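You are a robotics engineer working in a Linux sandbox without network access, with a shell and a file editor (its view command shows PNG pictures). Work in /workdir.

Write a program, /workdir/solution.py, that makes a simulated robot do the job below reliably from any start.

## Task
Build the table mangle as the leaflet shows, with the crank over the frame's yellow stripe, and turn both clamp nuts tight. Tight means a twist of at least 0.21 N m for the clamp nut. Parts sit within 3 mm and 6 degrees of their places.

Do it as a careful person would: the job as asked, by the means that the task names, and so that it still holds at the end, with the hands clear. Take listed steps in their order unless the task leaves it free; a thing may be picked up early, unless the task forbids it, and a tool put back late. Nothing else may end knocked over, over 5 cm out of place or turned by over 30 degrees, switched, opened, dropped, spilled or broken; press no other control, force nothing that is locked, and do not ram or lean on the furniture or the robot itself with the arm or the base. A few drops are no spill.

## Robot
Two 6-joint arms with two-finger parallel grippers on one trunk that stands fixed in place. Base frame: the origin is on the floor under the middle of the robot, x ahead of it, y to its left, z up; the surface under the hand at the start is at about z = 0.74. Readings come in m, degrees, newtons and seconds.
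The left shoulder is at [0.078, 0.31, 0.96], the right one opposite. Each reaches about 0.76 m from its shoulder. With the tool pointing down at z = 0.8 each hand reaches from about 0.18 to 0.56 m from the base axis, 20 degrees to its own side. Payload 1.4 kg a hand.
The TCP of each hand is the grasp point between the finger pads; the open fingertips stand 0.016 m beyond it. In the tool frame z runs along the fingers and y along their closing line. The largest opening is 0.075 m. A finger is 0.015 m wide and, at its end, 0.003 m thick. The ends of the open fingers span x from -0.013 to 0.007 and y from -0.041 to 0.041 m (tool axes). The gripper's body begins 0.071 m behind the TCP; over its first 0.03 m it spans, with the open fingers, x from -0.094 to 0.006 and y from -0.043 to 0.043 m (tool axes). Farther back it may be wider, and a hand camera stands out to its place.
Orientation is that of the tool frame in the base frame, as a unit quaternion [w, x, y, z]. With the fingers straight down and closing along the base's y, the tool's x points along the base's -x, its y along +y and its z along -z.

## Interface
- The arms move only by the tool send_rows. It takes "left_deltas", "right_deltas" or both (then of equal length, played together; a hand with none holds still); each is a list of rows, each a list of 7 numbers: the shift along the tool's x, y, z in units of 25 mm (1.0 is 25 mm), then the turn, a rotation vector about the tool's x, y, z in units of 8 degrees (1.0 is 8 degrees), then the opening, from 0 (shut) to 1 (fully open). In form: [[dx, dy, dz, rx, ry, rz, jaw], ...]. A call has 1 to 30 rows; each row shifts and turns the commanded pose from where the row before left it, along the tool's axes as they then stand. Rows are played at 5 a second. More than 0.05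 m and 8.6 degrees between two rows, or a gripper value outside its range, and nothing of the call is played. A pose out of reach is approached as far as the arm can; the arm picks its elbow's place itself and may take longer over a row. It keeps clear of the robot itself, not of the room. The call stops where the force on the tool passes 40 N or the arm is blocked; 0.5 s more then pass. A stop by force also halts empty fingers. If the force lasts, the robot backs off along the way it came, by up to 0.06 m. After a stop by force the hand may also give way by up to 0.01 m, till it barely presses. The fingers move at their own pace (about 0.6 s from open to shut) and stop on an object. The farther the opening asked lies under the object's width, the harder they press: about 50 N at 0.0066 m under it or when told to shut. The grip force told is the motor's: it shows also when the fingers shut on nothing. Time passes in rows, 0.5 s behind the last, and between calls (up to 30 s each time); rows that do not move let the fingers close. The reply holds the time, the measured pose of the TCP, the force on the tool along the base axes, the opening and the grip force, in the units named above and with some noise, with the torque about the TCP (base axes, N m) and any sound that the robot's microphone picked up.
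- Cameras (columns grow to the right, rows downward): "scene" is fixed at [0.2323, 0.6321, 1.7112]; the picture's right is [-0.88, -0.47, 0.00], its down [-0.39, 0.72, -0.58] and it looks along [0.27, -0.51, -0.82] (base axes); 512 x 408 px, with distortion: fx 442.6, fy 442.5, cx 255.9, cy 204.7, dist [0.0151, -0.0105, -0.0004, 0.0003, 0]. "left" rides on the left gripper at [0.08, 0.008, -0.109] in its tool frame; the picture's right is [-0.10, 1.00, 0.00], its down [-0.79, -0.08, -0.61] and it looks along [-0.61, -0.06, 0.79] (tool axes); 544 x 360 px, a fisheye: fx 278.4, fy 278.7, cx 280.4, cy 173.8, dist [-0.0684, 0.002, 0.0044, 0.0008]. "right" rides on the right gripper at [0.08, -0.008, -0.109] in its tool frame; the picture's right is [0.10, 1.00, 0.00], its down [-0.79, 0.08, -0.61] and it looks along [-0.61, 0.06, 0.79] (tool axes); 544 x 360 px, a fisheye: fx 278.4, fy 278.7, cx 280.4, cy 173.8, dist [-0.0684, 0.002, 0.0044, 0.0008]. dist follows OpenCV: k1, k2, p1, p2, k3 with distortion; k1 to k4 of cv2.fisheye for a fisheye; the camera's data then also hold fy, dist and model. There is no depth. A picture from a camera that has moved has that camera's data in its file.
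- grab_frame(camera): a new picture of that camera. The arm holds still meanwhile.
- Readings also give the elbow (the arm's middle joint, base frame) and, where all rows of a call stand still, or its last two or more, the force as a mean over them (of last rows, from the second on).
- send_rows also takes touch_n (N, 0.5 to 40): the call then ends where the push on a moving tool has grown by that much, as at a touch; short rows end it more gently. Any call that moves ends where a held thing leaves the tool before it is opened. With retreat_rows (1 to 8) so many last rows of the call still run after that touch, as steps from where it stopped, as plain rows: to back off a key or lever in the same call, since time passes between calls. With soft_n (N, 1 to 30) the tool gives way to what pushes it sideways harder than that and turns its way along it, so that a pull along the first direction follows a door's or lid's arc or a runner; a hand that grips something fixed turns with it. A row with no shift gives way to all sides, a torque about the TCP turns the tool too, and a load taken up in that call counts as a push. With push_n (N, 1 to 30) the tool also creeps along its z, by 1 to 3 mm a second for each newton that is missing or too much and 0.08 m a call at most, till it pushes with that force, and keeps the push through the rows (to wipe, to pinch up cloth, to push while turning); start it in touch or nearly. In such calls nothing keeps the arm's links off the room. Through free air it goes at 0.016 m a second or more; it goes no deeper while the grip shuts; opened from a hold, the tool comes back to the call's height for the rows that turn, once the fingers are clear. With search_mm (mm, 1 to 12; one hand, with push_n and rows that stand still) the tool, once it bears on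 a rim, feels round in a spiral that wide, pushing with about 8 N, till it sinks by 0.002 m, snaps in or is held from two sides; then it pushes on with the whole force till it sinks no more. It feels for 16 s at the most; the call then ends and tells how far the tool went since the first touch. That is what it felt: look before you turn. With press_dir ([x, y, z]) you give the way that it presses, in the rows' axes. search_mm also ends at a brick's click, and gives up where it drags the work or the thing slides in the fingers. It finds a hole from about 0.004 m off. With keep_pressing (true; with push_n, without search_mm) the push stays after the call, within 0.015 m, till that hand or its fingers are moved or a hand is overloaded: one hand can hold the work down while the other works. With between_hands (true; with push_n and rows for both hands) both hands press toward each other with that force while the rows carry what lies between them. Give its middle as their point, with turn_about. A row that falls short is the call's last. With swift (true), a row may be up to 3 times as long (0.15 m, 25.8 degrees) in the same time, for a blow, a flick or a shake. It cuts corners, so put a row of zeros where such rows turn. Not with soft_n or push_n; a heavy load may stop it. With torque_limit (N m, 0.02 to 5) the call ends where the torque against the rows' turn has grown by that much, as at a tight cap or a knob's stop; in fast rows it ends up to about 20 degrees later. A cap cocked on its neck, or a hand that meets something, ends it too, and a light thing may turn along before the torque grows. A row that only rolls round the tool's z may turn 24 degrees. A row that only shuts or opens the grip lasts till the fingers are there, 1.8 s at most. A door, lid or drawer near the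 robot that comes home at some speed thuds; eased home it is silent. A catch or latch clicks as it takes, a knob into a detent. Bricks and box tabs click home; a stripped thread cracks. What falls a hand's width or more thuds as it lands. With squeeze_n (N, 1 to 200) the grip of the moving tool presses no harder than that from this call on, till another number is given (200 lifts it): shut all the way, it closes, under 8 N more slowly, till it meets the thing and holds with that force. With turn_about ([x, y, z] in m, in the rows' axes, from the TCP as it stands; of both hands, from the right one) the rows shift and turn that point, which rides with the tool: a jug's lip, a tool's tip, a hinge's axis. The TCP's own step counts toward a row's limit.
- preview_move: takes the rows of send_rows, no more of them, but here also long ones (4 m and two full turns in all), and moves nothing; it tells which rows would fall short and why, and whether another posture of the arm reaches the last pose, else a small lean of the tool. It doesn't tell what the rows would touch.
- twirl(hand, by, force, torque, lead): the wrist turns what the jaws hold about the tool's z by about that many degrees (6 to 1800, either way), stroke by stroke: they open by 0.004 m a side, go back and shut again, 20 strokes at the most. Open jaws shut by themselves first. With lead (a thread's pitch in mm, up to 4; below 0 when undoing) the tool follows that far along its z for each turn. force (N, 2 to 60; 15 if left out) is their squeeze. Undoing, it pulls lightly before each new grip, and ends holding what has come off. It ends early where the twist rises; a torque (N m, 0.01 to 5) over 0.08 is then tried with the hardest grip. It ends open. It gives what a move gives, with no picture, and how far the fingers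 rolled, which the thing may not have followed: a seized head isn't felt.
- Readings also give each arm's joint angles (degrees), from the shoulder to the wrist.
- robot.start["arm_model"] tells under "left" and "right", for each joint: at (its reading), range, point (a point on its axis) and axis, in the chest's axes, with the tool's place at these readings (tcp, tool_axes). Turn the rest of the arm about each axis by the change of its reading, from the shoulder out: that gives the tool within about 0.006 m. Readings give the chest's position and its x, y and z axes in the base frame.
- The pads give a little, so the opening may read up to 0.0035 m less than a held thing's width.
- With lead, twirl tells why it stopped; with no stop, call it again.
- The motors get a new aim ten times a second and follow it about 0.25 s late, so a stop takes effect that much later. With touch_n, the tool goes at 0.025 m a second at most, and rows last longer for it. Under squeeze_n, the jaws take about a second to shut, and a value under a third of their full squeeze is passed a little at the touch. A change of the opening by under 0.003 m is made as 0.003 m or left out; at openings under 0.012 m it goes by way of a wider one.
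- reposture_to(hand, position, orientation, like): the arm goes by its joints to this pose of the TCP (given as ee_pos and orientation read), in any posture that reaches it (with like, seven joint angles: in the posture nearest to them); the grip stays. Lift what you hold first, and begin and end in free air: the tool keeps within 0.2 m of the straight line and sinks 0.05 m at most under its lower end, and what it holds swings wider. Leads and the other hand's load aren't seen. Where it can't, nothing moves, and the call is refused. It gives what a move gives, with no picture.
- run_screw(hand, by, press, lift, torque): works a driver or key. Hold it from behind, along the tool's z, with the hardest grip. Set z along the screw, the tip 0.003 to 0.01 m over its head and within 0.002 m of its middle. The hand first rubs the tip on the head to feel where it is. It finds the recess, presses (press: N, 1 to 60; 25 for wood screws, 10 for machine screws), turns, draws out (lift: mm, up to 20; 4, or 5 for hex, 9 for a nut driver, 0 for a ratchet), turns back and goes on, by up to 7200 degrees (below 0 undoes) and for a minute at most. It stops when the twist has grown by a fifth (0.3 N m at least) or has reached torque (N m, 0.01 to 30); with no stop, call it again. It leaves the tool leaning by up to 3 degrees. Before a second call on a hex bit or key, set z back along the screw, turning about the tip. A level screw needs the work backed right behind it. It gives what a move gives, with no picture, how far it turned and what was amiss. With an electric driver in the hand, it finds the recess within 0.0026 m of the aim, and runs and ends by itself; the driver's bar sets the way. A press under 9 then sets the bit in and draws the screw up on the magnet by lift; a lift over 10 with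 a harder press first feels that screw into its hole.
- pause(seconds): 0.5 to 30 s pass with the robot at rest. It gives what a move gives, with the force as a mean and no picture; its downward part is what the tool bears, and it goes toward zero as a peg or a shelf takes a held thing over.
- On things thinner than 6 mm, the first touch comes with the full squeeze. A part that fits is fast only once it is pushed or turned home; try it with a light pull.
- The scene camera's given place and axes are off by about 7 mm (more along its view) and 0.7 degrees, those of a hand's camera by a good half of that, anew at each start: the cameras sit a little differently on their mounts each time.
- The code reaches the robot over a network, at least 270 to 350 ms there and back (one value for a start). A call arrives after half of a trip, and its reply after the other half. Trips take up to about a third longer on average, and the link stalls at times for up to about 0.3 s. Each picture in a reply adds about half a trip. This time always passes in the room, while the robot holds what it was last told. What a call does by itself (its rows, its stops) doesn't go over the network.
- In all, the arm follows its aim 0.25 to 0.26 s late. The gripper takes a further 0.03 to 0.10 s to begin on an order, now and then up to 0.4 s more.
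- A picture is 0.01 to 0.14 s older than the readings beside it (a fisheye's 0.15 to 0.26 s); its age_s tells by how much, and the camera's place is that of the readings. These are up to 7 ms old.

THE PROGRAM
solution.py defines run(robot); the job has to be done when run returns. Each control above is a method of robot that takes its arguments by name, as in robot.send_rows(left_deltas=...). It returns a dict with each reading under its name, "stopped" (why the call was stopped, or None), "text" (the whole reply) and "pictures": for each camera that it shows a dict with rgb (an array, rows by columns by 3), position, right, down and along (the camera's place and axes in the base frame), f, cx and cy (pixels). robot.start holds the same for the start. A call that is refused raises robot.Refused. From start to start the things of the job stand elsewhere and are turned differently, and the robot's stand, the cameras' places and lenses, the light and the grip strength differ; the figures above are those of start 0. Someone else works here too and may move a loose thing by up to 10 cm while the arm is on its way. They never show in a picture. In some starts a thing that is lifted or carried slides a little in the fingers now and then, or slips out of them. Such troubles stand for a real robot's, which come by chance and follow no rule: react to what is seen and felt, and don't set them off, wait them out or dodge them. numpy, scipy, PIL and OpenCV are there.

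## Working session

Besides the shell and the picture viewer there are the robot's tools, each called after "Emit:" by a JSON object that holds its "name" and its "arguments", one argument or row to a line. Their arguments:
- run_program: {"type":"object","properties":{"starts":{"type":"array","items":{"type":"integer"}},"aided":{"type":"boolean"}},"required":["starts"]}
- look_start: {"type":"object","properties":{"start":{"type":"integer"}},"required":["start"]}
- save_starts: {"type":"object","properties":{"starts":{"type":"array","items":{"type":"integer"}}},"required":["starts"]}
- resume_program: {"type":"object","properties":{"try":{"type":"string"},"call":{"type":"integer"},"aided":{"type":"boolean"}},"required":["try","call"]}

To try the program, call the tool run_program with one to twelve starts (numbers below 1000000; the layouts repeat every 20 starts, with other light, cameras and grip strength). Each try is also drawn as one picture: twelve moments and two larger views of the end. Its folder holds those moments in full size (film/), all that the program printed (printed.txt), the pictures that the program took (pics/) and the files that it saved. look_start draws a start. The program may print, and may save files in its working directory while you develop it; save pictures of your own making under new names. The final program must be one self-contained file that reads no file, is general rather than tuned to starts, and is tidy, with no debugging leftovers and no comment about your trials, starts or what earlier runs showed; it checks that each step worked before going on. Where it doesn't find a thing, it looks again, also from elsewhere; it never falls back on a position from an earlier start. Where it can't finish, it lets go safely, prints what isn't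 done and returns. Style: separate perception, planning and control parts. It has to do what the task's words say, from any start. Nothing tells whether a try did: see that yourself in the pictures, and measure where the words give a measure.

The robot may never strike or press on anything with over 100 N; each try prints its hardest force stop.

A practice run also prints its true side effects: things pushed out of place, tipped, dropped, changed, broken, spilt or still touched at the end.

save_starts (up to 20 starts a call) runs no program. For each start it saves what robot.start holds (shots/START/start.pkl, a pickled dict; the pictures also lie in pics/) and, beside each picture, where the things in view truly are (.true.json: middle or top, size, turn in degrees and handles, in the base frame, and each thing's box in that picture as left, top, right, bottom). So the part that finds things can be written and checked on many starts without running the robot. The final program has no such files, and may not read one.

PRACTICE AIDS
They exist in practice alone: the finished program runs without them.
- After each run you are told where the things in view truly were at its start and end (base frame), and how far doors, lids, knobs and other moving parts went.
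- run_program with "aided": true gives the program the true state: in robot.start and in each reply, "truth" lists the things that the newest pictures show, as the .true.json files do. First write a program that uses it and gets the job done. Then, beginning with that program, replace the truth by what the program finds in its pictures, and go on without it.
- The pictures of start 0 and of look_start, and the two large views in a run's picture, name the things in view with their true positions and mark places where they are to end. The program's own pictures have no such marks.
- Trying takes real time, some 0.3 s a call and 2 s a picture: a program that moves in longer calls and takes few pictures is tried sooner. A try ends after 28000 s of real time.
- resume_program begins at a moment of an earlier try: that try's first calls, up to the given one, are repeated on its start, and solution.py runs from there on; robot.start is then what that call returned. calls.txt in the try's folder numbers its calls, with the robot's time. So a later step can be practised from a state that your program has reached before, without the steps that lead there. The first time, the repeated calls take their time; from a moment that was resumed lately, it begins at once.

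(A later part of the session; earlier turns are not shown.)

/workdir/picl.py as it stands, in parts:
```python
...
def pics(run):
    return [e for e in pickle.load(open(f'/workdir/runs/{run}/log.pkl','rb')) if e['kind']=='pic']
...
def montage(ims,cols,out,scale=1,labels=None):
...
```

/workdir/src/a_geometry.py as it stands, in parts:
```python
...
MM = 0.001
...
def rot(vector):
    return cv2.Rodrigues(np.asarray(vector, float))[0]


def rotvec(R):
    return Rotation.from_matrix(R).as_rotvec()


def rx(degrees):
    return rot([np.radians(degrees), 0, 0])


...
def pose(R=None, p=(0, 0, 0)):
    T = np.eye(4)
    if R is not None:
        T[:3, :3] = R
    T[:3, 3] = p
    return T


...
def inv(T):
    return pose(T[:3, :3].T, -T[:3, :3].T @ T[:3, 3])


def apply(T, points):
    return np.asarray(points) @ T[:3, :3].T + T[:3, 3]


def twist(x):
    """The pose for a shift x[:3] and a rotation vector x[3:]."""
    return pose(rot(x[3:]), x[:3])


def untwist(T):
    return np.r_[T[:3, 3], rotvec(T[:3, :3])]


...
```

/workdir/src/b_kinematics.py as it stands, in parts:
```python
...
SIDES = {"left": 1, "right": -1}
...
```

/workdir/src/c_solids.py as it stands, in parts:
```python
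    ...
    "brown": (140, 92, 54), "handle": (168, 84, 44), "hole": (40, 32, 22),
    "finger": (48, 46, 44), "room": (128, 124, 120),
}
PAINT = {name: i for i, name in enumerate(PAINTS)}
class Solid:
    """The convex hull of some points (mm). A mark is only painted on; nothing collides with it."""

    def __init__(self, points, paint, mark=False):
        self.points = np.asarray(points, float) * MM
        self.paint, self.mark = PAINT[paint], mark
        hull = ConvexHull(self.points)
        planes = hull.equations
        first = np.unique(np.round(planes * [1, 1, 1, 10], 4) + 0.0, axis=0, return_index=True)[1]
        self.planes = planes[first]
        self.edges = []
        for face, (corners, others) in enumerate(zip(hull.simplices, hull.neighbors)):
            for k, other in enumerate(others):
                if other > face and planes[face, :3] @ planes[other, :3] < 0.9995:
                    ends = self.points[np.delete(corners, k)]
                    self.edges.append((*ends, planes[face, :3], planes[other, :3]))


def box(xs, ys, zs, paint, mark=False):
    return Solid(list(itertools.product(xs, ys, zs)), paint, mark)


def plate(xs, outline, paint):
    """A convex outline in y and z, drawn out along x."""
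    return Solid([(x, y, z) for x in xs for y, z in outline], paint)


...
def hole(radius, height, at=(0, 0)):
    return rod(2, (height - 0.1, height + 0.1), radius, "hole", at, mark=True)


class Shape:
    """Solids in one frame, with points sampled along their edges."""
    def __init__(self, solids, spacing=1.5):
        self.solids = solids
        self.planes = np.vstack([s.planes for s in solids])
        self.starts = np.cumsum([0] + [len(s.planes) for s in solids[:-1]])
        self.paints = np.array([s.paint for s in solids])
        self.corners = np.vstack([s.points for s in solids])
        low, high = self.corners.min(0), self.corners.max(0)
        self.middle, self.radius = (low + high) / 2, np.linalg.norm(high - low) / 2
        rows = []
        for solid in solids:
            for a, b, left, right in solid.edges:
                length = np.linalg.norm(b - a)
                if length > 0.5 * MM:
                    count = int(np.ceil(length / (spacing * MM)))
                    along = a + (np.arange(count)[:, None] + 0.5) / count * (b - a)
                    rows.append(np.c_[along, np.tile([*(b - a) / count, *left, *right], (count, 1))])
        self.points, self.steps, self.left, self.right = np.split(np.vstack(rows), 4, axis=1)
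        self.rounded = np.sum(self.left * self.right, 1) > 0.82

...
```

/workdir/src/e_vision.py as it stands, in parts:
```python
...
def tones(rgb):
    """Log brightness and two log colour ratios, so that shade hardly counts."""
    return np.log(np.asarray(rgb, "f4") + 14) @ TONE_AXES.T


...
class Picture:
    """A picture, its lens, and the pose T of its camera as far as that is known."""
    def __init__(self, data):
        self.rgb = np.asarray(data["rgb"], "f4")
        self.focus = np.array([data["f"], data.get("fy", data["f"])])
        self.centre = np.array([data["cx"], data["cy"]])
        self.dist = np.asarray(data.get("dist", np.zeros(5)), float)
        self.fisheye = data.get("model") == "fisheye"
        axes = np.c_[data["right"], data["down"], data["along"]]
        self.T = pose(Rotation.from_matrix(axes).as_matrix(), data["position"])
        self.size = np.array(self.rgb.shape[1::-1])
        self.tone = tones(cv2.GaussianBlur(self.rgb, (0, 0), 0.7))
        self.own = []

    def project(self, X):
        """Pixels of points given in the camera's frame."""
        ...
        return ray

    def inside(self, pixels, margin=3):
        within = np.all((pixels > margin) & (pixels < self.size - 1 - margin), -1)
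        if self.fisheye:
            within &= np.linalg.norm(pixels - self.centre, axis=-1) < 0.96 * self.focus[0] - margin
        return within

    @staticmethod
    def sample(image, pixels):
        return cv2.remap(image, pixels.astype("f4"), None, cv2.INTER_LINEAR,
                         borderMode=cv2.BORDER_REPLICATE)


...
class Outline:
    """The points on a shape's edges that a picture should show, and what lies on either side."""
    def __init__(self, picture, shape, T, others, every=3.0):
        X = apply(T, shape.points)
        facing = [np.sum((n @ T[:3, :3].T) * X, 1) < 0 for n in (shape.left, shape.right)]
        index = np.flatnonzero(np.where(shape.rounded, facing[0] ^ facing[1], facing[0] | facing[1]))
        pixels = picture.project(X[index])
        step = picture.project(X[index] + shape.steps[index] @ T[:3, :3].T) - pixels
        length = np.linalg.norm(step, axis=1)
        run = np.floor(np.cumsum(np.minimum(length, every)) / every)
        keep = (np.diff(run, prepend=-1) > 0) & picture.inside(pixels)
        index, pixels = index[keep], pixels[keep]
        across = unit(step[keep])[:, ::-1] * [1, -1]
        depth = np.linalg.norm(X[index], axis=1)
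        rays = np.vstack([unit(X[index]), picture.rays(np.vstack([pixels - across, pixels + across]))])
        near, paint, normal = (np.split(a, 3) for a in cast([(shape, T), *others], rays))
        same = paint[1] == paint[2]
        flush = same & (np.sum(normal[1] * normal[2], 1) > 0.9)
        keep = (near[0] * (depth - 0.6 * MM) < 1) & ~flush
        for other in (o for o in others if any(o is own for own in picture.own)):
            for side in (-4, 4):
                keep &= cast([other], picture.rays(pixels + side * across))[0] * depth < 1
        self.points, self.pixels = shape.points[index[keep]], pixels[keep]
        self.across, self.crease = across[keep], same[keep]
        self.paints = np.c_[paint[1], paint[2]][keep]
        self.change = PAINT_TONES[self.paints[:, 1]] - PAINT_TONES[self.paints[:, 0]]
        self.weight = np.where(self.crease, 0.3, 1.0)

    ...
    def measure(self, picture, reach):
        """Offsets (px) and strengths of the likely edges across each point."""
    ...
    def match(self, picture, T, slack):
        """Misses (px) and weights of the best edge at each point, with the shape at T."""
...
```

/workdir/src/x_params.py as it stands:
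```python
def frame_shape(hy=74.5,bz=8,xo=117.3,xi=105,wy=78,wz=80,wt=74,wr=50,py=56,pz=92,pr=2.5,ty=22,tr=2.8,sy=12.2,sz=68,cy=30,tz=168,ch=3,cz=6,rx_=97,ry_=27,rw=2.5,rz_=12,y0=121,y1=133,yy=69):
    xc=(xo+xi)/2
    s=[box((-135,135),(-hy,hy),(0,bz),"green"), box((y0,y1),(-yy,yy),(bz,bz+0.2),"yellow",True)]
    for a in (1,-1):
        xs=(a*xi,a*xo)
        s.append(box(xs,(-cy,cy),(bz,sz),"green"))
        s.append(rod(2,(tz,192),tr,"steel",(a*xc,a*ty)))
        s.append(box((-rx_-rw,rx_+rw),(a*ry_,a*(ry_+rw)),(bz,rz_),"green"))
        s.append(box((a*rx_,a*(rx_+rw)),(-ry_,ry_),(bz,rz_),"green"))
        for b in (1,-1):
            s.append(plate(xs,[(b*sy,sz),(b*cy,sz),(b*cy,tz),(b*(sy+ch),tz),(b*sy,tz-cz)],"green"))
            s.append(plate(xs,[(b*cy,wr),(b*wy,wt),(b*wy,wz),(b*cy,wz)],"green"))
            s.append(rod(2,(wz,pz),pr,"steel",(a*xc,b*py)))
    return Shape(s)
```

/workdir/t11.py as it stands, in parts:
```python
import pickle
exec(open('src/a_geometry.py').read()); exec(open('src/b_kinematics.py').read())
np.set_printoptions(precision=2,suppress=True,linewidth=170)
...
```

```bash
cd /workdir; python - <<'E'
s=open('src/a_geometry.py').read()
s=s.replace('''def twist(x):
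    """The pose for a shift x[:3] and a rotation vector x[3:]."""
    return pose(rot(x[3:]), x[:3])


def untwist(T):
    return np.r_[T[:3, 3], rotvec(T[:3, :3])]
''','''def screw(x):
    """The pose after a small steady motion with velocity x[:3] and turn x[3:]."""
    half = rot(x[3:] / 2)
    return pose(half @ half, half @ x[:3])


def unscrew(T):
    turn = rotvec(T[:3, :3])
    return np.r_[rot(-turn / 2) @ T[:3, 3], turn]


def adjoint(T):
    """Takes such motions from the frame T to the frame that T is given in."""
    A = np.zeros((6, 6))
    A[:3, :3] = A[3:, 3:] = T[:3, :3]
    A[:3, 3:] = np.cross(T[:3, 3], T[:3, :3].T).T
    return A


def spread(millimetres, degrees):
    """The covariance of a pose, from one or three deviations each of place and turn."""
    return np.diag(np.r_[np.ones(3) * millimetres * MM, np.ones(3) * np.radians(degrees)] ** 2)
''')
s=s.replace('''def rotvec(R):
    return Rotation.from_matrix(R).as_rotvec()
''','''def rotvec(R):
    sine = np.array([R[2, 1] - R[1, 2], R[0, 2] - R[2, 0], R[1, 0] - R[0, 1]]) / 2
    size, cosine = math.sqrt(sine @ sine), (np.trace(R) - 1) / 2
    if cosine < -0.99:
        return Rotation.from_matrix(R).as_rotvec()
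    return sine * math.atan2(size, cosine) / max(size, 1e-12)
''')
open('src/a_geometry.py','w').write(s)

s=open('src/e_vision.py').read()
s=s.replace('''        self.tone = tones(cv2.GaussianBlur(self.rgb, (0, 0), 0.7))
        self.own = []
''','''        self.tone = tones(cv2.GaussianBlur(self.rgb, (0, 0), 0.7))
        self.own = []
        self.slope_maps = {}
''')
s=s.replace('''    @staticmethod
    def sample(''','''    def slopes(self, blur):
        """Slopes of tone along the rows and the columns, scaled so that blur doesn't lessen them."""
        if blur not in self.slope_maps:
            soft = cv2.GaussianBlur(self.tone, (0, 0), blur)
            self.slope_maps[blur] = [cv2.Sobel(soft, -1, dx, 1 - dx) * blur / 10 for dx in (1, 0)]
        return self.slope_maps[blur]

    @staticmethod
    def sample(''')
s=s.replace('''        self.across, self.crease = across[keep], same[keep]
''','''        self.across, self.crease = across[keep], same[keep]
        self.outward = np.clip((near[1] - near[2]) * depth * 40, -1, 1)[keep]
''')
s=s.rstrip()+'''

    def flow(self, picture, T):
        """How each point's pixel moves with a small motion of the shape: n x 2 x 6."""
        X = apply(T, self.points)
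        by_shift = np.stack([picture.project(X + 1e-5 * axis) - picture.project(X)
                             for axis in T[:3, :3].T], -1) / 1e-5
        return np.concatenate([by_shift, np.cross(self.points[:, None], by_shift)], -1)

    def rate(self, picture, T, motions, blur):
        """How well the picture bears out each of many small motions of the shape."""
        turned = Rotation.from_rotvec(motions[:, 3:]).as_matrix()
        shifted = Rotation.from_rotvec(motions[:, 3:] / 2).apply(motions[:, :3])
        X = apply(T, np.tensordot(self.points, turned, (1, 2)) + shifted).astype("f4")
        pixels = picture.project(X)
        slope = sum(picture.sample(image, pixels) * self.across[:, k, None, None].astype("f4")
                    for k, image in enumerate(picture.slopes(blur)))
        strength = np.where(picture.inside(pixels), self.strength(slope)[0], 0.15)
        return self.weight @ strength / self.weight.sum()


def rough_fit(picture, shape, T, cov, others):
    """Searches the poses that the covariance allows, from coarse to fine."""
    root = np.linalg.cholesky(cov + 1e-12 * np.eye(6))
    random = np.random.default_rng(0)
    outline = Outline(picture, shape, T, others, every=max(2.5, min(12, 12 * shape.radius / T[2, 3])))
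    if len(outline) < 8:
        return np.zeros(6)
    flow = outline.flow(picture, T) @ root
    sizes, axes = np.linalg.eigh(np.einsum("nai,naj->ij", flow, flow) / len(flow))
    sizes = np.sqrt(np.maximum(sizes, 1e-9))
    best, width = np.zeros((1, 6)), 1.3 * sizes
    while width.max() > 1.5:
        blur = next((b for b in (1.2, 2.5) if np.prod(np.maximum(2 * width / b, 1)) < 1500), 5.0)
        count = int(np.clip(6 * np.prod(np.maximum(2 * width / blur, 1)), 100, 2000))
        tries = best[random.integers(len(best), size=count)]
        tries = np.vstack([best, tries + random.normal(size=(count, 6)) * width / sizes * (width > 0.7)])
        rating = outline.rate(picture, T, tries @ (root @ axes).T, blur) - 0.004 * np.sum(tries ** 2, 1)
        best = tries[np.argsort(-rating)[:6]]
        width = np.minimum(width, min(width.max() / 2, 1.2 * blur))
    return root @ axes @ best[0]


class Fit:
    """A shape fitted to a picture: its pose T in the camera, the share `score` of its edges that
    are borne out, and the curvature and slope of their likelihood over small motions."""

    def __init__(self, picture, shape, T, cov, others):
        stiffness = np.linalg.inv(cov + 1e-12 * np.eye(6))
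        self.motion = rough_fit(picture, shape, T, cov, others)
        self.score = self.count = 0
        for reach, slack in ((6, 2.5), (4, 1.4), (3, 0.9)):
            self.T = T @ screw(self.motion)
            outline = Outline(picture, shape, self.T, others, every=2.5)
            if len(outline) < 10:
                self.score = 0
                return
            outline.measure(picture, reach)
            J = np.einsum("na,nai->ni", outline.across, outline.flow(picture, self.T))
            for _ in range(4):
                miss, weight = outline.match(picture, self.T, slack)
                self.score = weight @ outline.weight / outline.weight.sum()
                self.weigh(np.c_[J, outline.outward], miss, weight * outline.weight / 0.6 ** 2)
                self.motion += np.linalg.solve(self.curvature + stiffness, self.slope - stiffness @ self.motion)
                before, self.T = self.T, T @ screw(self.motion)
        self.T, self.outline, self.count = before, outline, outline.weight.sum()
        self.surprise = np.sqrt(self.motion @ stiffness @ self.motion)

    def weigh(self, J, miss, weight):
        """Sums up the edges; the whole outline may look a little swollen or shrunk."""
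        H, g = J.T @ (J * weight[:, None]), J.T @ (weight * miss)
        share = H[:6, 6] / (H[6, 6] + 1 / 0.2 ** 2)
        self.curvature, self.slope = H[:6, :6] - np.outer(share, H[6, :6]), g[:6] - share * g[6]


'''
open('src/e_vision.py','w').write(s)
E
cat >> src/x_params.py <<'E'

def hand_p(gap=75,z0=15,z1=-18,z2=-62,z3=-74,t0=3.2,t1=8,t2=21,t3=24,xf0=5,xf1=5,xf2=6,xb0=-7,xb1=-25,xb2=-53,c=0,rl=34,rz0=-73,bx=-3,bz=-80,by=47):
    s=[]
    rings=[(z0,xf0,xb0,t0),(z1,xf1,xb1,t1),(z2,xf2,xb2,t2),(z3,xf2,-94,t3)]
    for a in (1,-1):
        R=[[(x,a*(gap/2+y),z) for x in (f,b) for y in (c,t)] for z,f,b,t in rings]
        for u,v in zip(R,R[1:]): s.append(Solid(u+v,"finger"))
    s.append(box((-20,5),(gap/2-rl,gap/2+t3),(-85,rz0),"finger"))
    s.append(box((-88,bx),(-by,by),(-98,bz),"finger"))
    return Shape(s)
def roller_p(L=96,cr=15,cl=103,br=12,bl=120,R=20,crank=False,sl=134,sr=5,al=138,aw=7,ab=8,ae=62,hr=9,hz=55,hl=182):
    s=[rod(0,(-L,L),R,"cream" if crank else "grey",sides=24)]
    for a in(1,-1): s+=[rod(0,(a*L,a*cl),cr,"steel"),rod(0,(a*cl,a*bl),br,"brass")]
    if crank: s+=[rod(0,(bl,sl),sr,"steel",sides=12),box((sl,al),(-aw,aw),(-ae,ab),"steel"),rod(0,(al,hl),hr,"handle",(0,-hz),sides=12)]
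    return Shape(s)
def pan_p(X=94.5,Y=26.5,x=90,y=22,H=20,t=2,f=2):
    s=[box((-x,x),(-y,y),(0,f),"zinc")]
    for a in(1,-1):
        s.append(Solid([(b*(u-d),a*(v-d),z) for b in(1,-1) for d in(0,t) for u,v,z in((x,y,0),(X,Y,H))],"zinc"))
        s.append(Solid([(a*(u-d),b*(v-d),z) for b in(1,-1) for d in(0,t) for u,v,z in((x,y,0),(X,Y,H))],"zinc"))
    return Shape(s)
def bar_p(X=125,Y=30,H=10,rl=55,rw=7,rh=28,hx=111.5,hy=22,hr=3.5):
    return Shape([box((-X,X),(-Y,Y),(0,H),"green"),box((-rl,rl),(-rw,rw),(H,rh),"green"),hole(hr,H,(hx,hy)),hole(hr,H,(-hx,-hy))])
def board_p(X=122,Y=22,H=9,hx=111.5,hy=0,hr=3.8):
    return Shape([box((-X,X),(-Y,Y),(0,H),"pine"),hole(hr,H,(hx,hy)),hole(hr,H,(-hx,hy))])
def block_p(xo=13,xi=8.2,Y=17,y=12.2,H=17,pr=3,ph=27,ch=3,cz=5,z0=0.):
    s=[box((-xi,xi),(-y,y),(0,H),"white"),rod(2,(H,ph),pr,"white",sides=12)]
    for a in(1,-1): s.append(Solid([(a*x,b*Y,z) for b in(1,-1) for x,z in((xo,z0),(xo,H),(xi,H),(xi,z0+cz),(xi+ch,z0))],"white"))
    return Shape(s)
def spring_p(R=9,H=17,hr=4.3):
    return Shape([rod(2,(0,H),R,"red"),hole(hr,H)])
def nut_p(R=14.6,H=15,br=5,hr=3.2):
    return Shape([rod(2,(0,H),R,"black",sides=24),rod(2,(H-.1,H+.1),br,"brass",mark=True),hole(hr,H+.1)])
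def rest_p(X=82,Y=63,H=6,px=70,pl=7,c=35,yi=18,yo=26,ph=28):
    s=[box((-X,X),(-Y,Y),(0,H),"brown")]
    for a in(1,-1):
        for b in(1,-1):
            for d in (1,-1): s.append(box((a*px-pl,a*px+pl),(b*c+d*yi,b*c+d*yo),(H,ph),"brown"))
    return Shape(s)
def rack_p(X=90,Y=115,H=6,px=70,pl=6,ph=14,ry_=115):
    return Shape([box((-X,X),(-Y,Y),(0,H),"brown")]+[box((a*px-pl,a*px+pl),(-ry_,ry_),(H,ph),"brown") for a in(1,-1)])
E
cat > lib.py <<'E'
import pickle,time,sys,glob
for f in sorted(glob.glob('/workdir/src/[a-w]_*.py'))+['/workdir/src/x_params.py']: exec(compile(open(f).read(),f,'exec'))
from picl import *
np.set_printoptions(precision=2,suppress=True,linewidth=170)
def draw(pic,items,s=3,box=None,gamma=.8,others=(),r=12):
    im=(255*(pic.rgb/255)**gamma).astype(np.uint8)
    im=cv2.resize(im,None,fx=s,fy=s,interpolation=cv2.INTER_CUBIC)
    for k,(shape,T) in enumerate(items):
        o=Outline(pic,shape,T,[x for j,x in enumerate(items) if j!=k]+list(others),every=2)
        for p,c in zip(o.pixels,o.crease): cv2.circle(im,tuple(np.round(((p+.5)*s-.5)*16).astype(int).tolist()),r,(0,255,255) if c else (255,0,255),-1,cv2.LINE_AA,4)
    if box is not None:
        box=np.maximum(np.array(box,int),0); im=im[box[1]*s:box[3]*s,box[0]*s:box[2]*s]
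    return im
def around(pic,shape,T,m=10):
    p=pic.project(apply(T,shape.corners)); return np.r_[p.min(0)-m,p.max(0)+m]
def tcp(rd,side):
    q=rd[side+'_orientation']; return pose(Rotation.from_quat([*q[1:],q[0]]).as_matrix(),rd[side+'_ee_pos'])
import inspect
from scipy.spatial import cKDTree
def sample_index(shape):
    rows=[]; base=0
    for s in shape.solids:
        for a,b,_,_ in s.edges:
            L=np.linalg.norm(b-a)
            if L>0.5*MM:
                n=int(np.ceil(L/(1.5*MM))); ia=base+np.argmin(np.linalg.norm(s.points-a,axis=1)); ib=base+np.argmin(np.linalg.norm(s.points-b,axis=1))
                rows+=[(ia,ib,(k+.5)/n) for k in range(n)]
        base+=len(s.points)
    return np.array(rows)
def refine(fn,views,free,iters=4,par=None,reach=3,slack=0.8,crease=None,pw=.3):
    """views: dicts pic,T0,cov,x,others,kw"""
    d={k:v.default for k,v in inspect.signature(fn).parameters.items()}; d.update(par or {})
    for it in range(iters):
        cache={}; H=np.eye(len(free))*pw; g=np.zeros(len(free)); sc=[]
        for v in views:
            kw=v.get('kw',{}); key=tuple(kw.items())
            if key not in cache:
                S=fn(**{**d,**kw}); idx=sample_index(S); D=[]
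                for k in free:
                    c=(fn(**{**d,**kw,k:d[k]+0.01}).corners-S.corners)/0.01
                    D.append(c[idx[:,0].astype(int)]*(1-idx[:,2:])+c[idx[:,1].astype(int)]*idx[:,2:])
                cache[key]=S,cKDTree(S.points),np.array(D)
            S,tree,D=cache[key]; pic=v['pic']; W=np.linalg.inv(v['cov']); x=v.setdefault('x',np.zeros(6)); T=v['T0']@screw(x)
            o=Outline(pic,S,T,v['others'],every=2)
            if len(o)<10: continue
            if crease is not None: o.weight[o.crease]=crease
            o.measure(pic,reach); J=np.einsum("na,nai->ni",o.across,o.flow(pic,T))
            for _ in range(4):
                m,w=o.match(pic,T,slack); w=w*o.weight
                x+=np.linalg.solve(J.T@(J*w[:,None])+W,J.T@(w*m)-W@x); T=v['T0']@screw(x)
            v['T']=T; m,w=o.match(pic,T,slack); w=w*o.weight; sc.append(w.sum()/o.weight.sum()); v['sc']=sc[-1]
            Jp=np.einsum('knc,nc->nk',D[:,tree.query(o.points)[1]],J[:,:3])
            A=np.linalg.inv(J.T@(J*w[:,None])+W); B=J.T@(Jp*w[:,None])
            H+=Jp.T@(Jp*w[:,None])-B.T@A@B; g+=Jp.T@(w*m)-B.T@A@(J.T@(w*m)-W@x)
        x=np.linalg.solve(H,g)*1.3
        for k,dx in zip(free,x): d[k]=float(d[k]+np.clip(dx,-1.5,1.5))
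        if it==iters-1: print(round(np.mean(sc),3),','.join(f'{k}={d[k]:.1f}' for k in free))
    return d
E
cat > r1.py <<'E'
from lib import *
V=[]
def add(data,rd,side,gap):
    pic=Picture(data); T0=inv(pic.T)@tcp(rd,side)
    A=adjoint(inv(T0)); V.append(dict(pic=pic,T0=T0,cov=A@spread(3,.35)@A.T,others=[],kw=dict(gap=gap)))
for s in range(20):
    d=pickle.load(open(f'shots/{s}/start.pkl','rb'))
    for side in SIDES: add(d['pictures'][side],d,side,75)
for e in pics('007_start16')[:10]: add(e['rep']['pictures'][e['cam']],e['rd'],e['cam'],e['rd'][e['cam']+'_finger_gap']*1000)
S=hand_p(); ims=[]
for v in V:
    t=time.time(); f=Fit(v['pic'],hand_p(**v['kw']),v['T0'],v['cov'],[]); v['x']=f.motion
print(time.time()-t)
free='z1 z2 z3 t0 t1 t2 t3 xf1 xf2 xb0 xb1 xb2 rl rz0 z0'.split()
d=refine(hand_p,V,free,4,reach=6,slack=2.5,crease=0); d=refine(hand_p,V,free,8,par=d,crease=0)
X=np.array([unscrew(v['T0']@inv(v['T'])) for v in V[:40]]); print(X.mean(0)*[1e3,1e3,1e3,57,57,57],X.std(0)*[1e3,1e3,1e3,57,57,57])
X=np.array([unscrew(v['T0']@inv(v['T'])) for v in V[40:]]); print(X*[1e3,1e3,1e3,57,57,57])
montage([draw(V[i]['pic'],[(hand_p(**{**d,**V[i]['kw']}),V[i]['T'])],2,(80,110,490,360),.6) for i in(0,3,40,42,44,47)],2,'v/a.png')
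E
python r1.py
```

```text
0.0638573169708252
0.492 z1=-18.3,z2=-60.4,z3=-75.7,t0=1.4,t1=7.4,t2=22.7,t3=23.0,xf1=3.2,xf2=5.2,xb0=-6.3,xb1=-26.5,xb2=-53.1,rl=34.5,rz0=-73.6,z0=9.0
0.378 z1=-18.3,z2=-59.5,z3=-75.9,t0=2.2,t1=7.4,t2=23.1,t3=23.3,xf1=3.7,xf2=5.0,xb0=-7.6,xb1=-24.6,xb2=-51.3,rl=34.7,rz0=-73.5,z0=6.1
[ 0.34  5.43 -3.7  -0.13  0.09  0.03] [2.2  3.06 4.09 0.18 0.21 0.19]
[[-0.47  0.34  1.34 -0.31  0.    0.29]
 [-1.87  0.71  1.24 -0.08  0.4   0.17]
 [-1.28  0.06  3.54 -0.03  0.17  0.31]
 [-1.9   0.87  1.08  0.1   0.5   0.28]
 [-1.51 -0.35 -2.16  0.38  0.15  0.15]
 [ 1.58  6.56 -6.06  0.14 -0.1  -0.2 ]
 [ 1.03  6.51 -8.2  -0.25  0.25  0.01]
 [ 1.12  6.05 -5.75 -0.05  0.19  0.05]
 [ 1.06  6.65 -5.27  0.08  0.18 -0.02]
 [ 1.27  6.54 -9.79  0.48  0.11  0.  ]]
```

View /workdir/v/a.png

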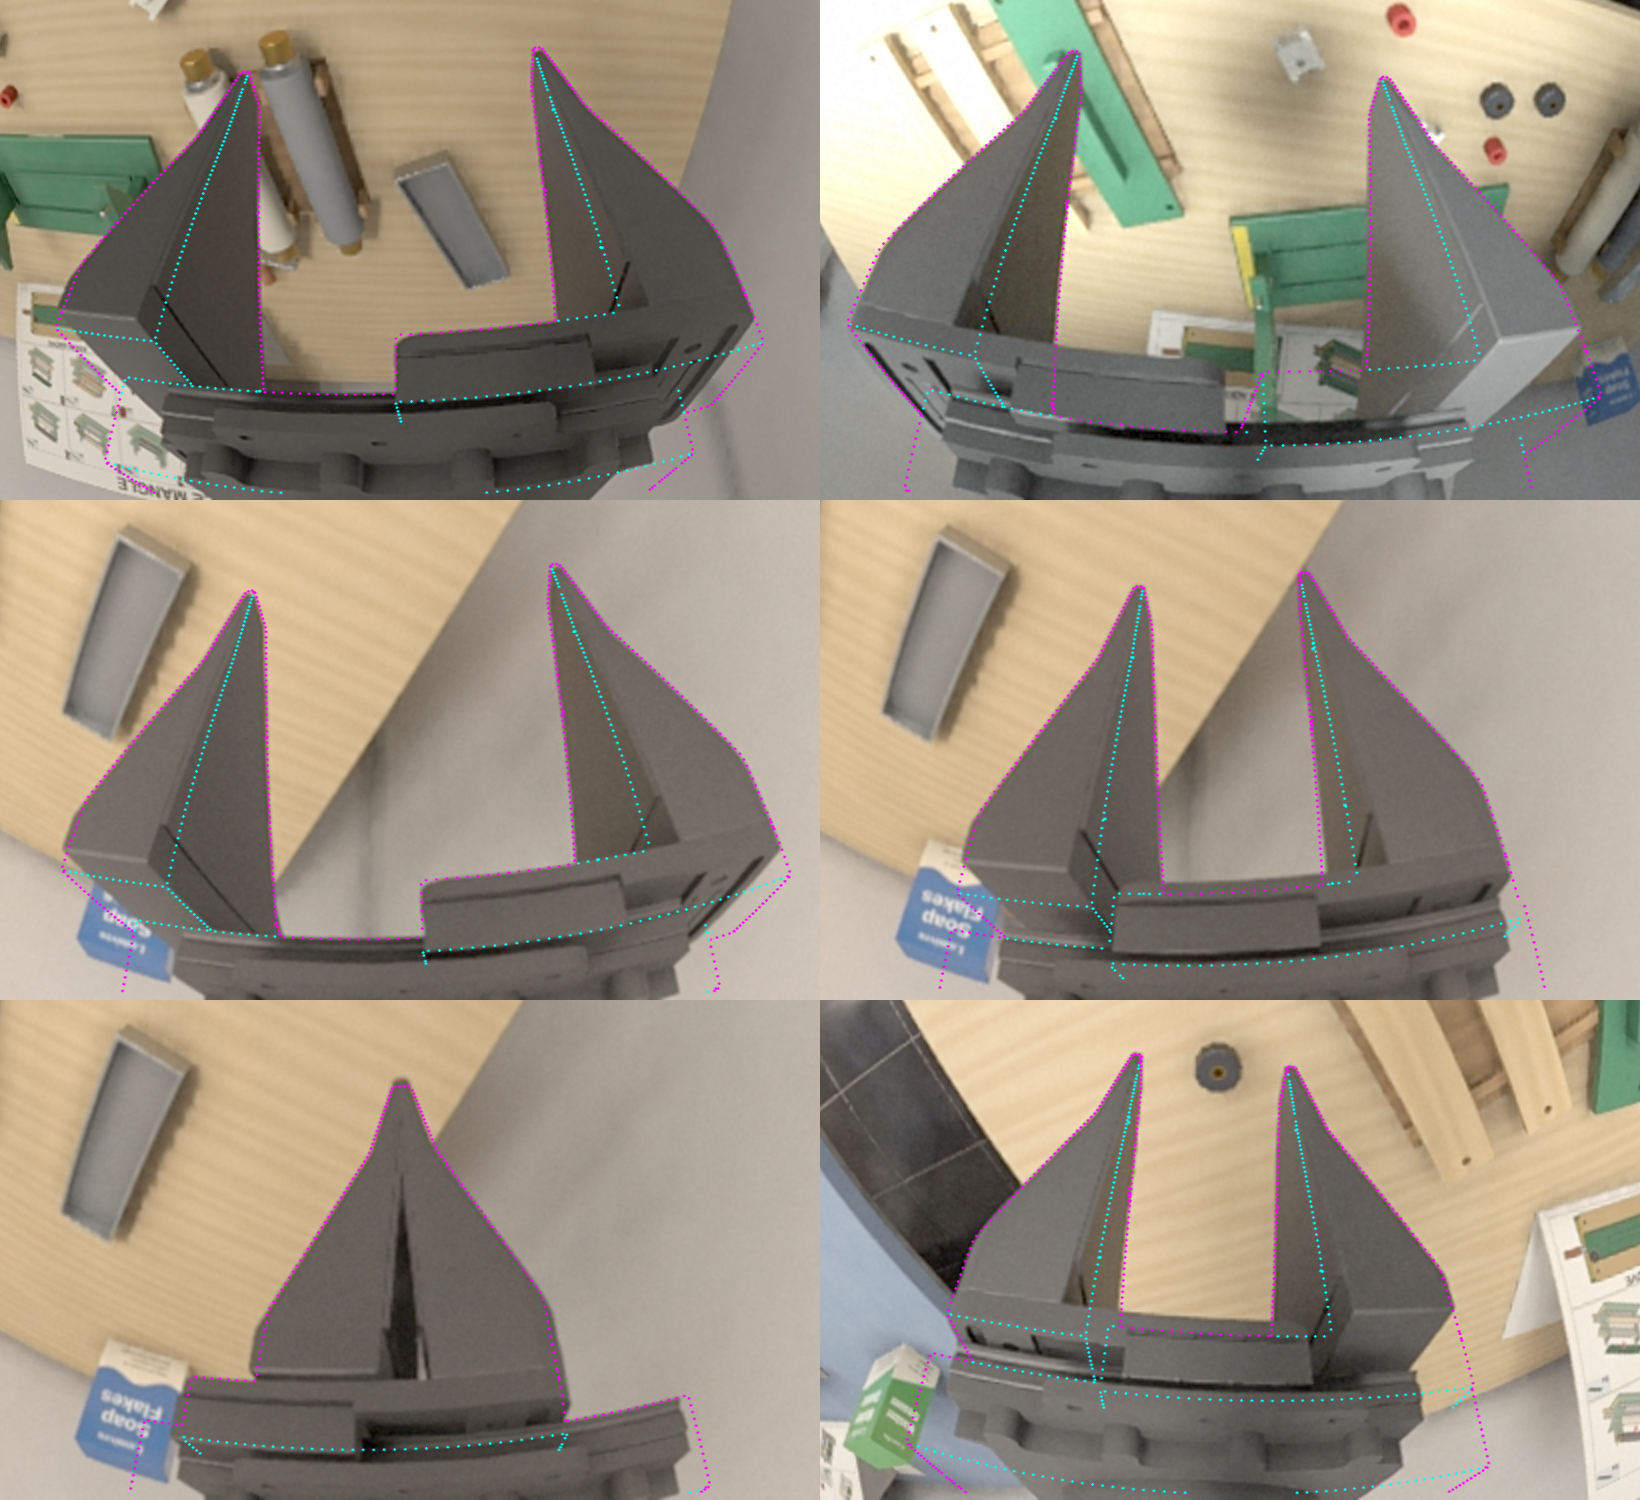

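```bash
cd /workdir; python - <<'E'
s=open('src/c_solids.py').read()
s=s.replace('''    """The convex hull of some points (mm). A mark is only painted on; nothing collides with it."""

    def __init__(self, points, paint, mark=False):
        self.points = np.asarray(points, float) * MM
        self.paint, self.mark = PAINT[paint], mark
''','''    """The convex hull of some points (mm). The edges of "bulk" are too rough to be looked for."""

    def __init__(self, points, paint):
        self.points = np.asarray(points, float) * MM
        self.paint = PAINT[paint]
''')
s=s.replace(', mark=False','').replace(', mark=True','').replace(', paint, mark)',', paint)')
s=s.replace('"finger": (48, 46, 44), "room": (128, 124, 120),','"finger": (48, 46, 44), "bulk": (48, 46, 44),')
s=s.replace('''[*(b - a) / count, *left, *right], (count, 1))])
        self.points, self.steps, self.left, self.right = np.split(np.vstack(rows), 4, axis=1)
''','''[*(b - a) / count, *left, *right, solid.paint],
                                                     (count, 1))])
        self.points, self.steps, self.left, self.right, paint = np.split(np.vstack(rows), [3, 6, 9, 12], 1)
        self.sharp = paint[:, 0] != PAINT["bulk"]
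''')
open('src/c_solids.py','w').write(s)
s=open('src/e_vision.py').read()
s=s.replace('''        index = np.flatnonzero(np.where(shape.rounded, facing[0] ^ facing[1], facing[0] | facing[1]))
''','''        shows = np.where(shape.rounded, facing[0] ^ facing[1], facing[0] | facing[1])
        index = np.flatnonzero(shows & shape.sharp)
''')
s=s.replace('''        keep = (near[0] * (depth - 0.6 * MM) < 1) & ~flush
''','''        dark = (paint[1] >= PAINT["finger"]) & (paint[2] >= PAINT["finger"])
        keep = (near[0] * (depth - 0.6 * MM) < 1) & ~flush & ~dark
''')
open('src/e_vision.py','w').write(s)
s=open('src/x_params.py').read().replace(',"yellow",True)',',"yellow")').replace(',mark=True','')
a=s.index('def hand_p'); b=s.index('def roller_p')
s=s[:a]+'''def hand_p(gap=75,m=1,z0=11,z1=-18,z2=-57,t0=3,t1=7.5,t2=21,xf0=4,xf1=4,xf2=5.5,xb0=-7.5,xb1=-25,xb2=-53,c0=0,c1=0,c2=0,rl=34,rz0=-73,zb=8):
    s=[]
    rings=[(z0,xf0,xb0,c0,t0,zb),(z1,xf1,xb1,c1,t1,z1),(z2,xf2,xb2,c2,t2,z2),(-76,xf2,-94,c2,25,-76)]
    for a in (1,-1):
        R=[[(x,a*(gap/2+y),zz) for x,zz in ((f,z),(b,zk)) for y in (c,t)] for z,f,b,c,t,zk in rings]
        for u,v,p in zip(R,R[1:],("finger","finger","bulk")): s.append(Solid(u+v,p))
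    s.append(box((-20,xf2),(m*(gap/2-rl),m*(gap/2+20)),(-85,rz0),"finger"))
    s.append(box((-88,-3),(-47,47),(-98,-80),"bulk"))
    return Shape(s)
'''+s[b:]
open('src/x_params.py','w').write(s)
s=open('r1.py').read().replace('dict(gap=gap)','dict(gap=gap,m=SIDES[side])').replace("free='z1 z2 z3 t0 t1 t2 t3 xf1 xf2 xb0 xb1 xb2 rl rz0 z0'","free='z0 zb z1 z2 t0 t1 t2 xf0 xf1 xf2 xb0 xb1 xb2 c0 c1 c2 rl rz0'").replace('free,8,par','free,20,par')
open('r1.py','w').write(s)
E
python r1.py
```

```text
0.026342153549194336
0.691 z0=7.1,zb=6.9,z1=-16.7,z2=-51.0,t0=2.7,t1=7.0,t2=18.8,xf0=5.9,xf1=5.5,xf2=7.5,xb0=-5.7,xb1=-23.3,xb2=-58.1,c0=-0.1,c1=-0.1,c2=3.0,rl=34.8,rz0=-72.0
0.554 z0=13.3,zb=13.2,z1=-7.6,z2=-36.1,t0=3.0,t1=8.1,t2=15.8,xf0=5.9,xf1=3.6,xf2=7.0,xb0=-5.6,xb1=-21.7,xb2=-50.4,c0=0.2,c1=0.1,c2=2.6,rl=34.8,rz0=-66.2
[ 0.22  0.93 -0.64 -0.05  0.19  0.04] [2.09 2.02 4.09 0.16 0.2  0.19]
[[-1.06 -5.23  6.31 -0.12  0.19  0.18]
 [-2.09 -5.28  5.99 -0.12  0.44  0.25]
 [-1.23 -5.18  5.75  0.03  0.11  0.36]
 [-0.91 -5.31  5.36  0.12 -0.01  0.28]
 [-1.68 -6.51  2.86  0.15 -0.12  0.34]
 [ 1.54  1.18 -4.97 -0.3   0.09  0.04]
 [ 2.29  1.54 -5.02 -0.09 -0.18  0.1 ]
 [ 1.45  1.55 -4.72  0.11  0.14  0.09]
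 [ 0.85  1.62 -5.35  0.13  0.34  0.03]
 [ 1.21  0.2  -1.74  0.2   0.52  0.19]]
```

View /workdir/v/a.png

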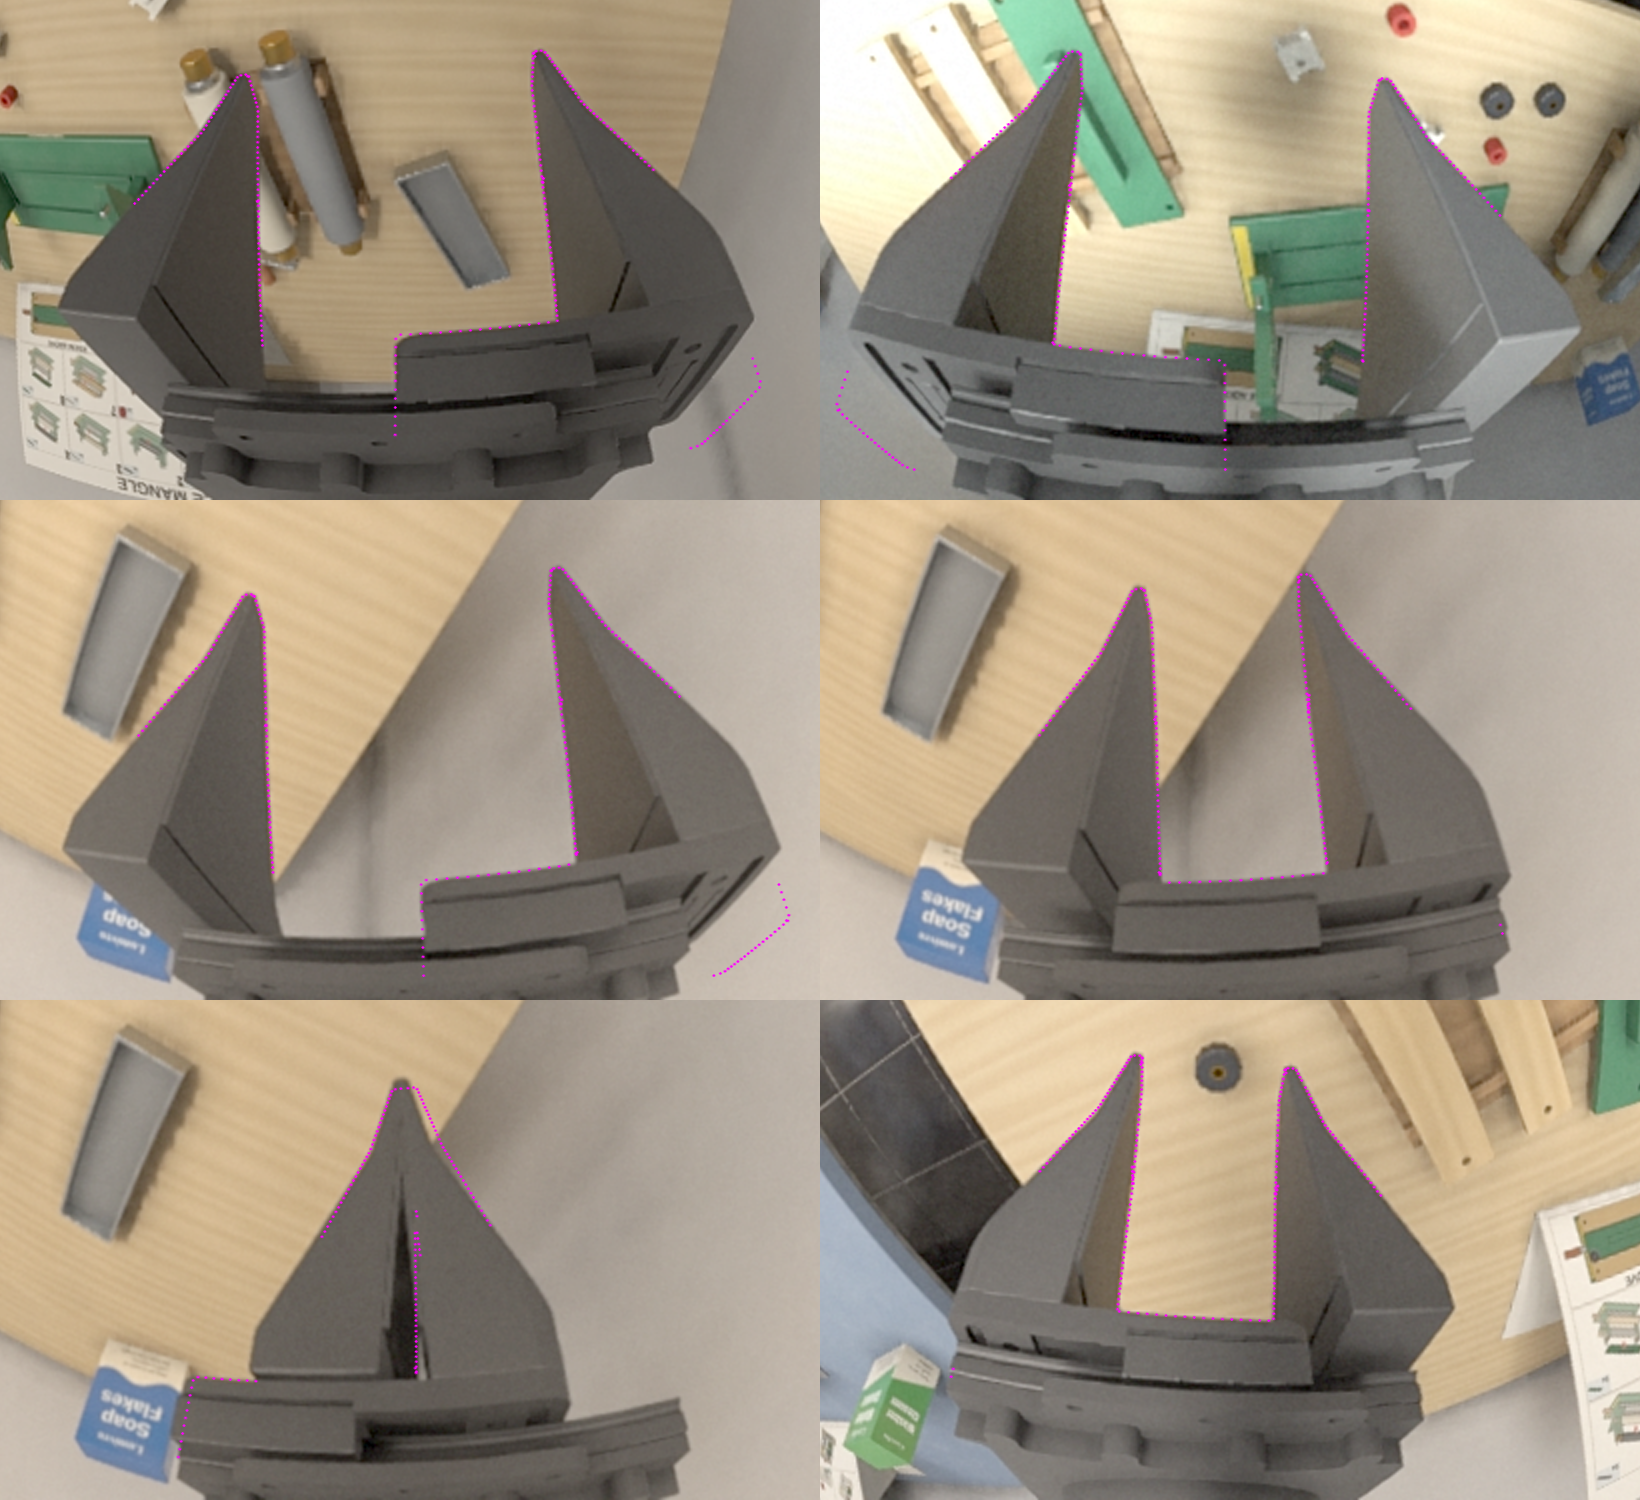

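```bash
cd /workdir; python - <<'E'
s=open('src/x_params.py').read()
a=s.index('def hand_p'); b=s.index('def roller_p')
s=s[:a]+'''def hand_p(gap=75,m=1,z0=15,z1=-9,z2=-50,t0=3,t1=7.5,t2=20.5,xf0=6,xf1=6,xf2=7,xb0=-5.6,xb1=-22,xb2=-58,c0=0,c1=0,c2=2.5,rl=34.8,rz0=-66,zb=15):
    s=[]
    rings=[(z0,xf0,xb0,c0,t0,zb),(z1,xf1,xb1,c1,t1,z1),(z2,xf2,xb2,c2,t2,z2),(-70,xf2,-94,c2,25,-70)]
    for a in (1,-1):
        R=[[(x,a*(gap/2+y),zz) for x,zz in ((f,z),(b,zk)) for y in (c,t)] for z,f,b,c,t,zk in rings]
        for u,v,p in zip(R,R[1:],("finger","finger","bulk")): s.append(Solid(u+v,p))
    s.append(box((-20,xf2),(m*(gap/2-rl),m*(gap/2+5)),(-72,rz0),"finger"))
    s.append(box((-88,0),(-47,47),(-98,-71),"bulk"))
    return Shape(s)
'''+s[b:]
open('src/x_params.py','w').write(s)
s=open('r1.py').read().replace("free='z0 zb z1 z2 t0 t1 t2 xf0 xf1 xf2 xb0 xb1 xb2 c0 c1 c2 rl rz0'","free='z0 zb z1 t0 t1 t2 xf0 xf1 xf2 xb0 xb1 xb2 c0 c1 c2 rl rz0'").replace('free,20,par','free,25,par').replace("[:10]: add(","[:10]:\n  if e['rd'][e['cam']+'_finger_gap']>.01: add(").replace('40,42,44,47','40,42,43,45')
open('r1.py','w').write(s)
E
python r1.py
```

```text
0.04250478744506836
0.741 z0=14.1,zb=13.6,z1=-8.0,t0=3.2,t1=8.3,t2=23.1,xf0=5.9,xf1=3.9,xf2=6.2,xb0=-5.7,xb1=-22.1,xb2=-64.0,c0=0.2,c1=0.2,c2=4.4,rl=34.8,rz0=-65.1
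0.633 z0=14.3,zb=14.0,z1=-7.4,t0=3.2,t1=8.5,t2=22.9,xf0=5.7,xf1=3.3,xf2=6.2,xb0=-5.8,xb1=-22.0,xb2=-68.0,c0=0.3,c1=0.2,c2=4.6,rl=34.8,rz0=-65.1
[ 0.19  0.54 -0.23 -0.04  0.2   0.05] [2.16 2.06 4.14 0.16 0.22 0.2 ]
[[-1.09 -5.79  6.77 -0.16  0.21  0.17]
 [-1.82 -5.82  6.35 -0.11  0.33  0.24]
 [-1.41 -5.58  6.04  0.14  0.18  0.34]
 [-0.94 -5.72  5.45  0.29 -0.    0.29]
 [ 1.48  0.76 -4.56 -0.3   0.1   0.  ]
 [ 1.71  1.03 -4.77 -0.11  0.03  0.05]
 [ 1.31  0.8  -4.85  0.02  0.19  0.11]
 [ 0.87  1.13 -5.53  0.2   0.34 -0.01]]
```

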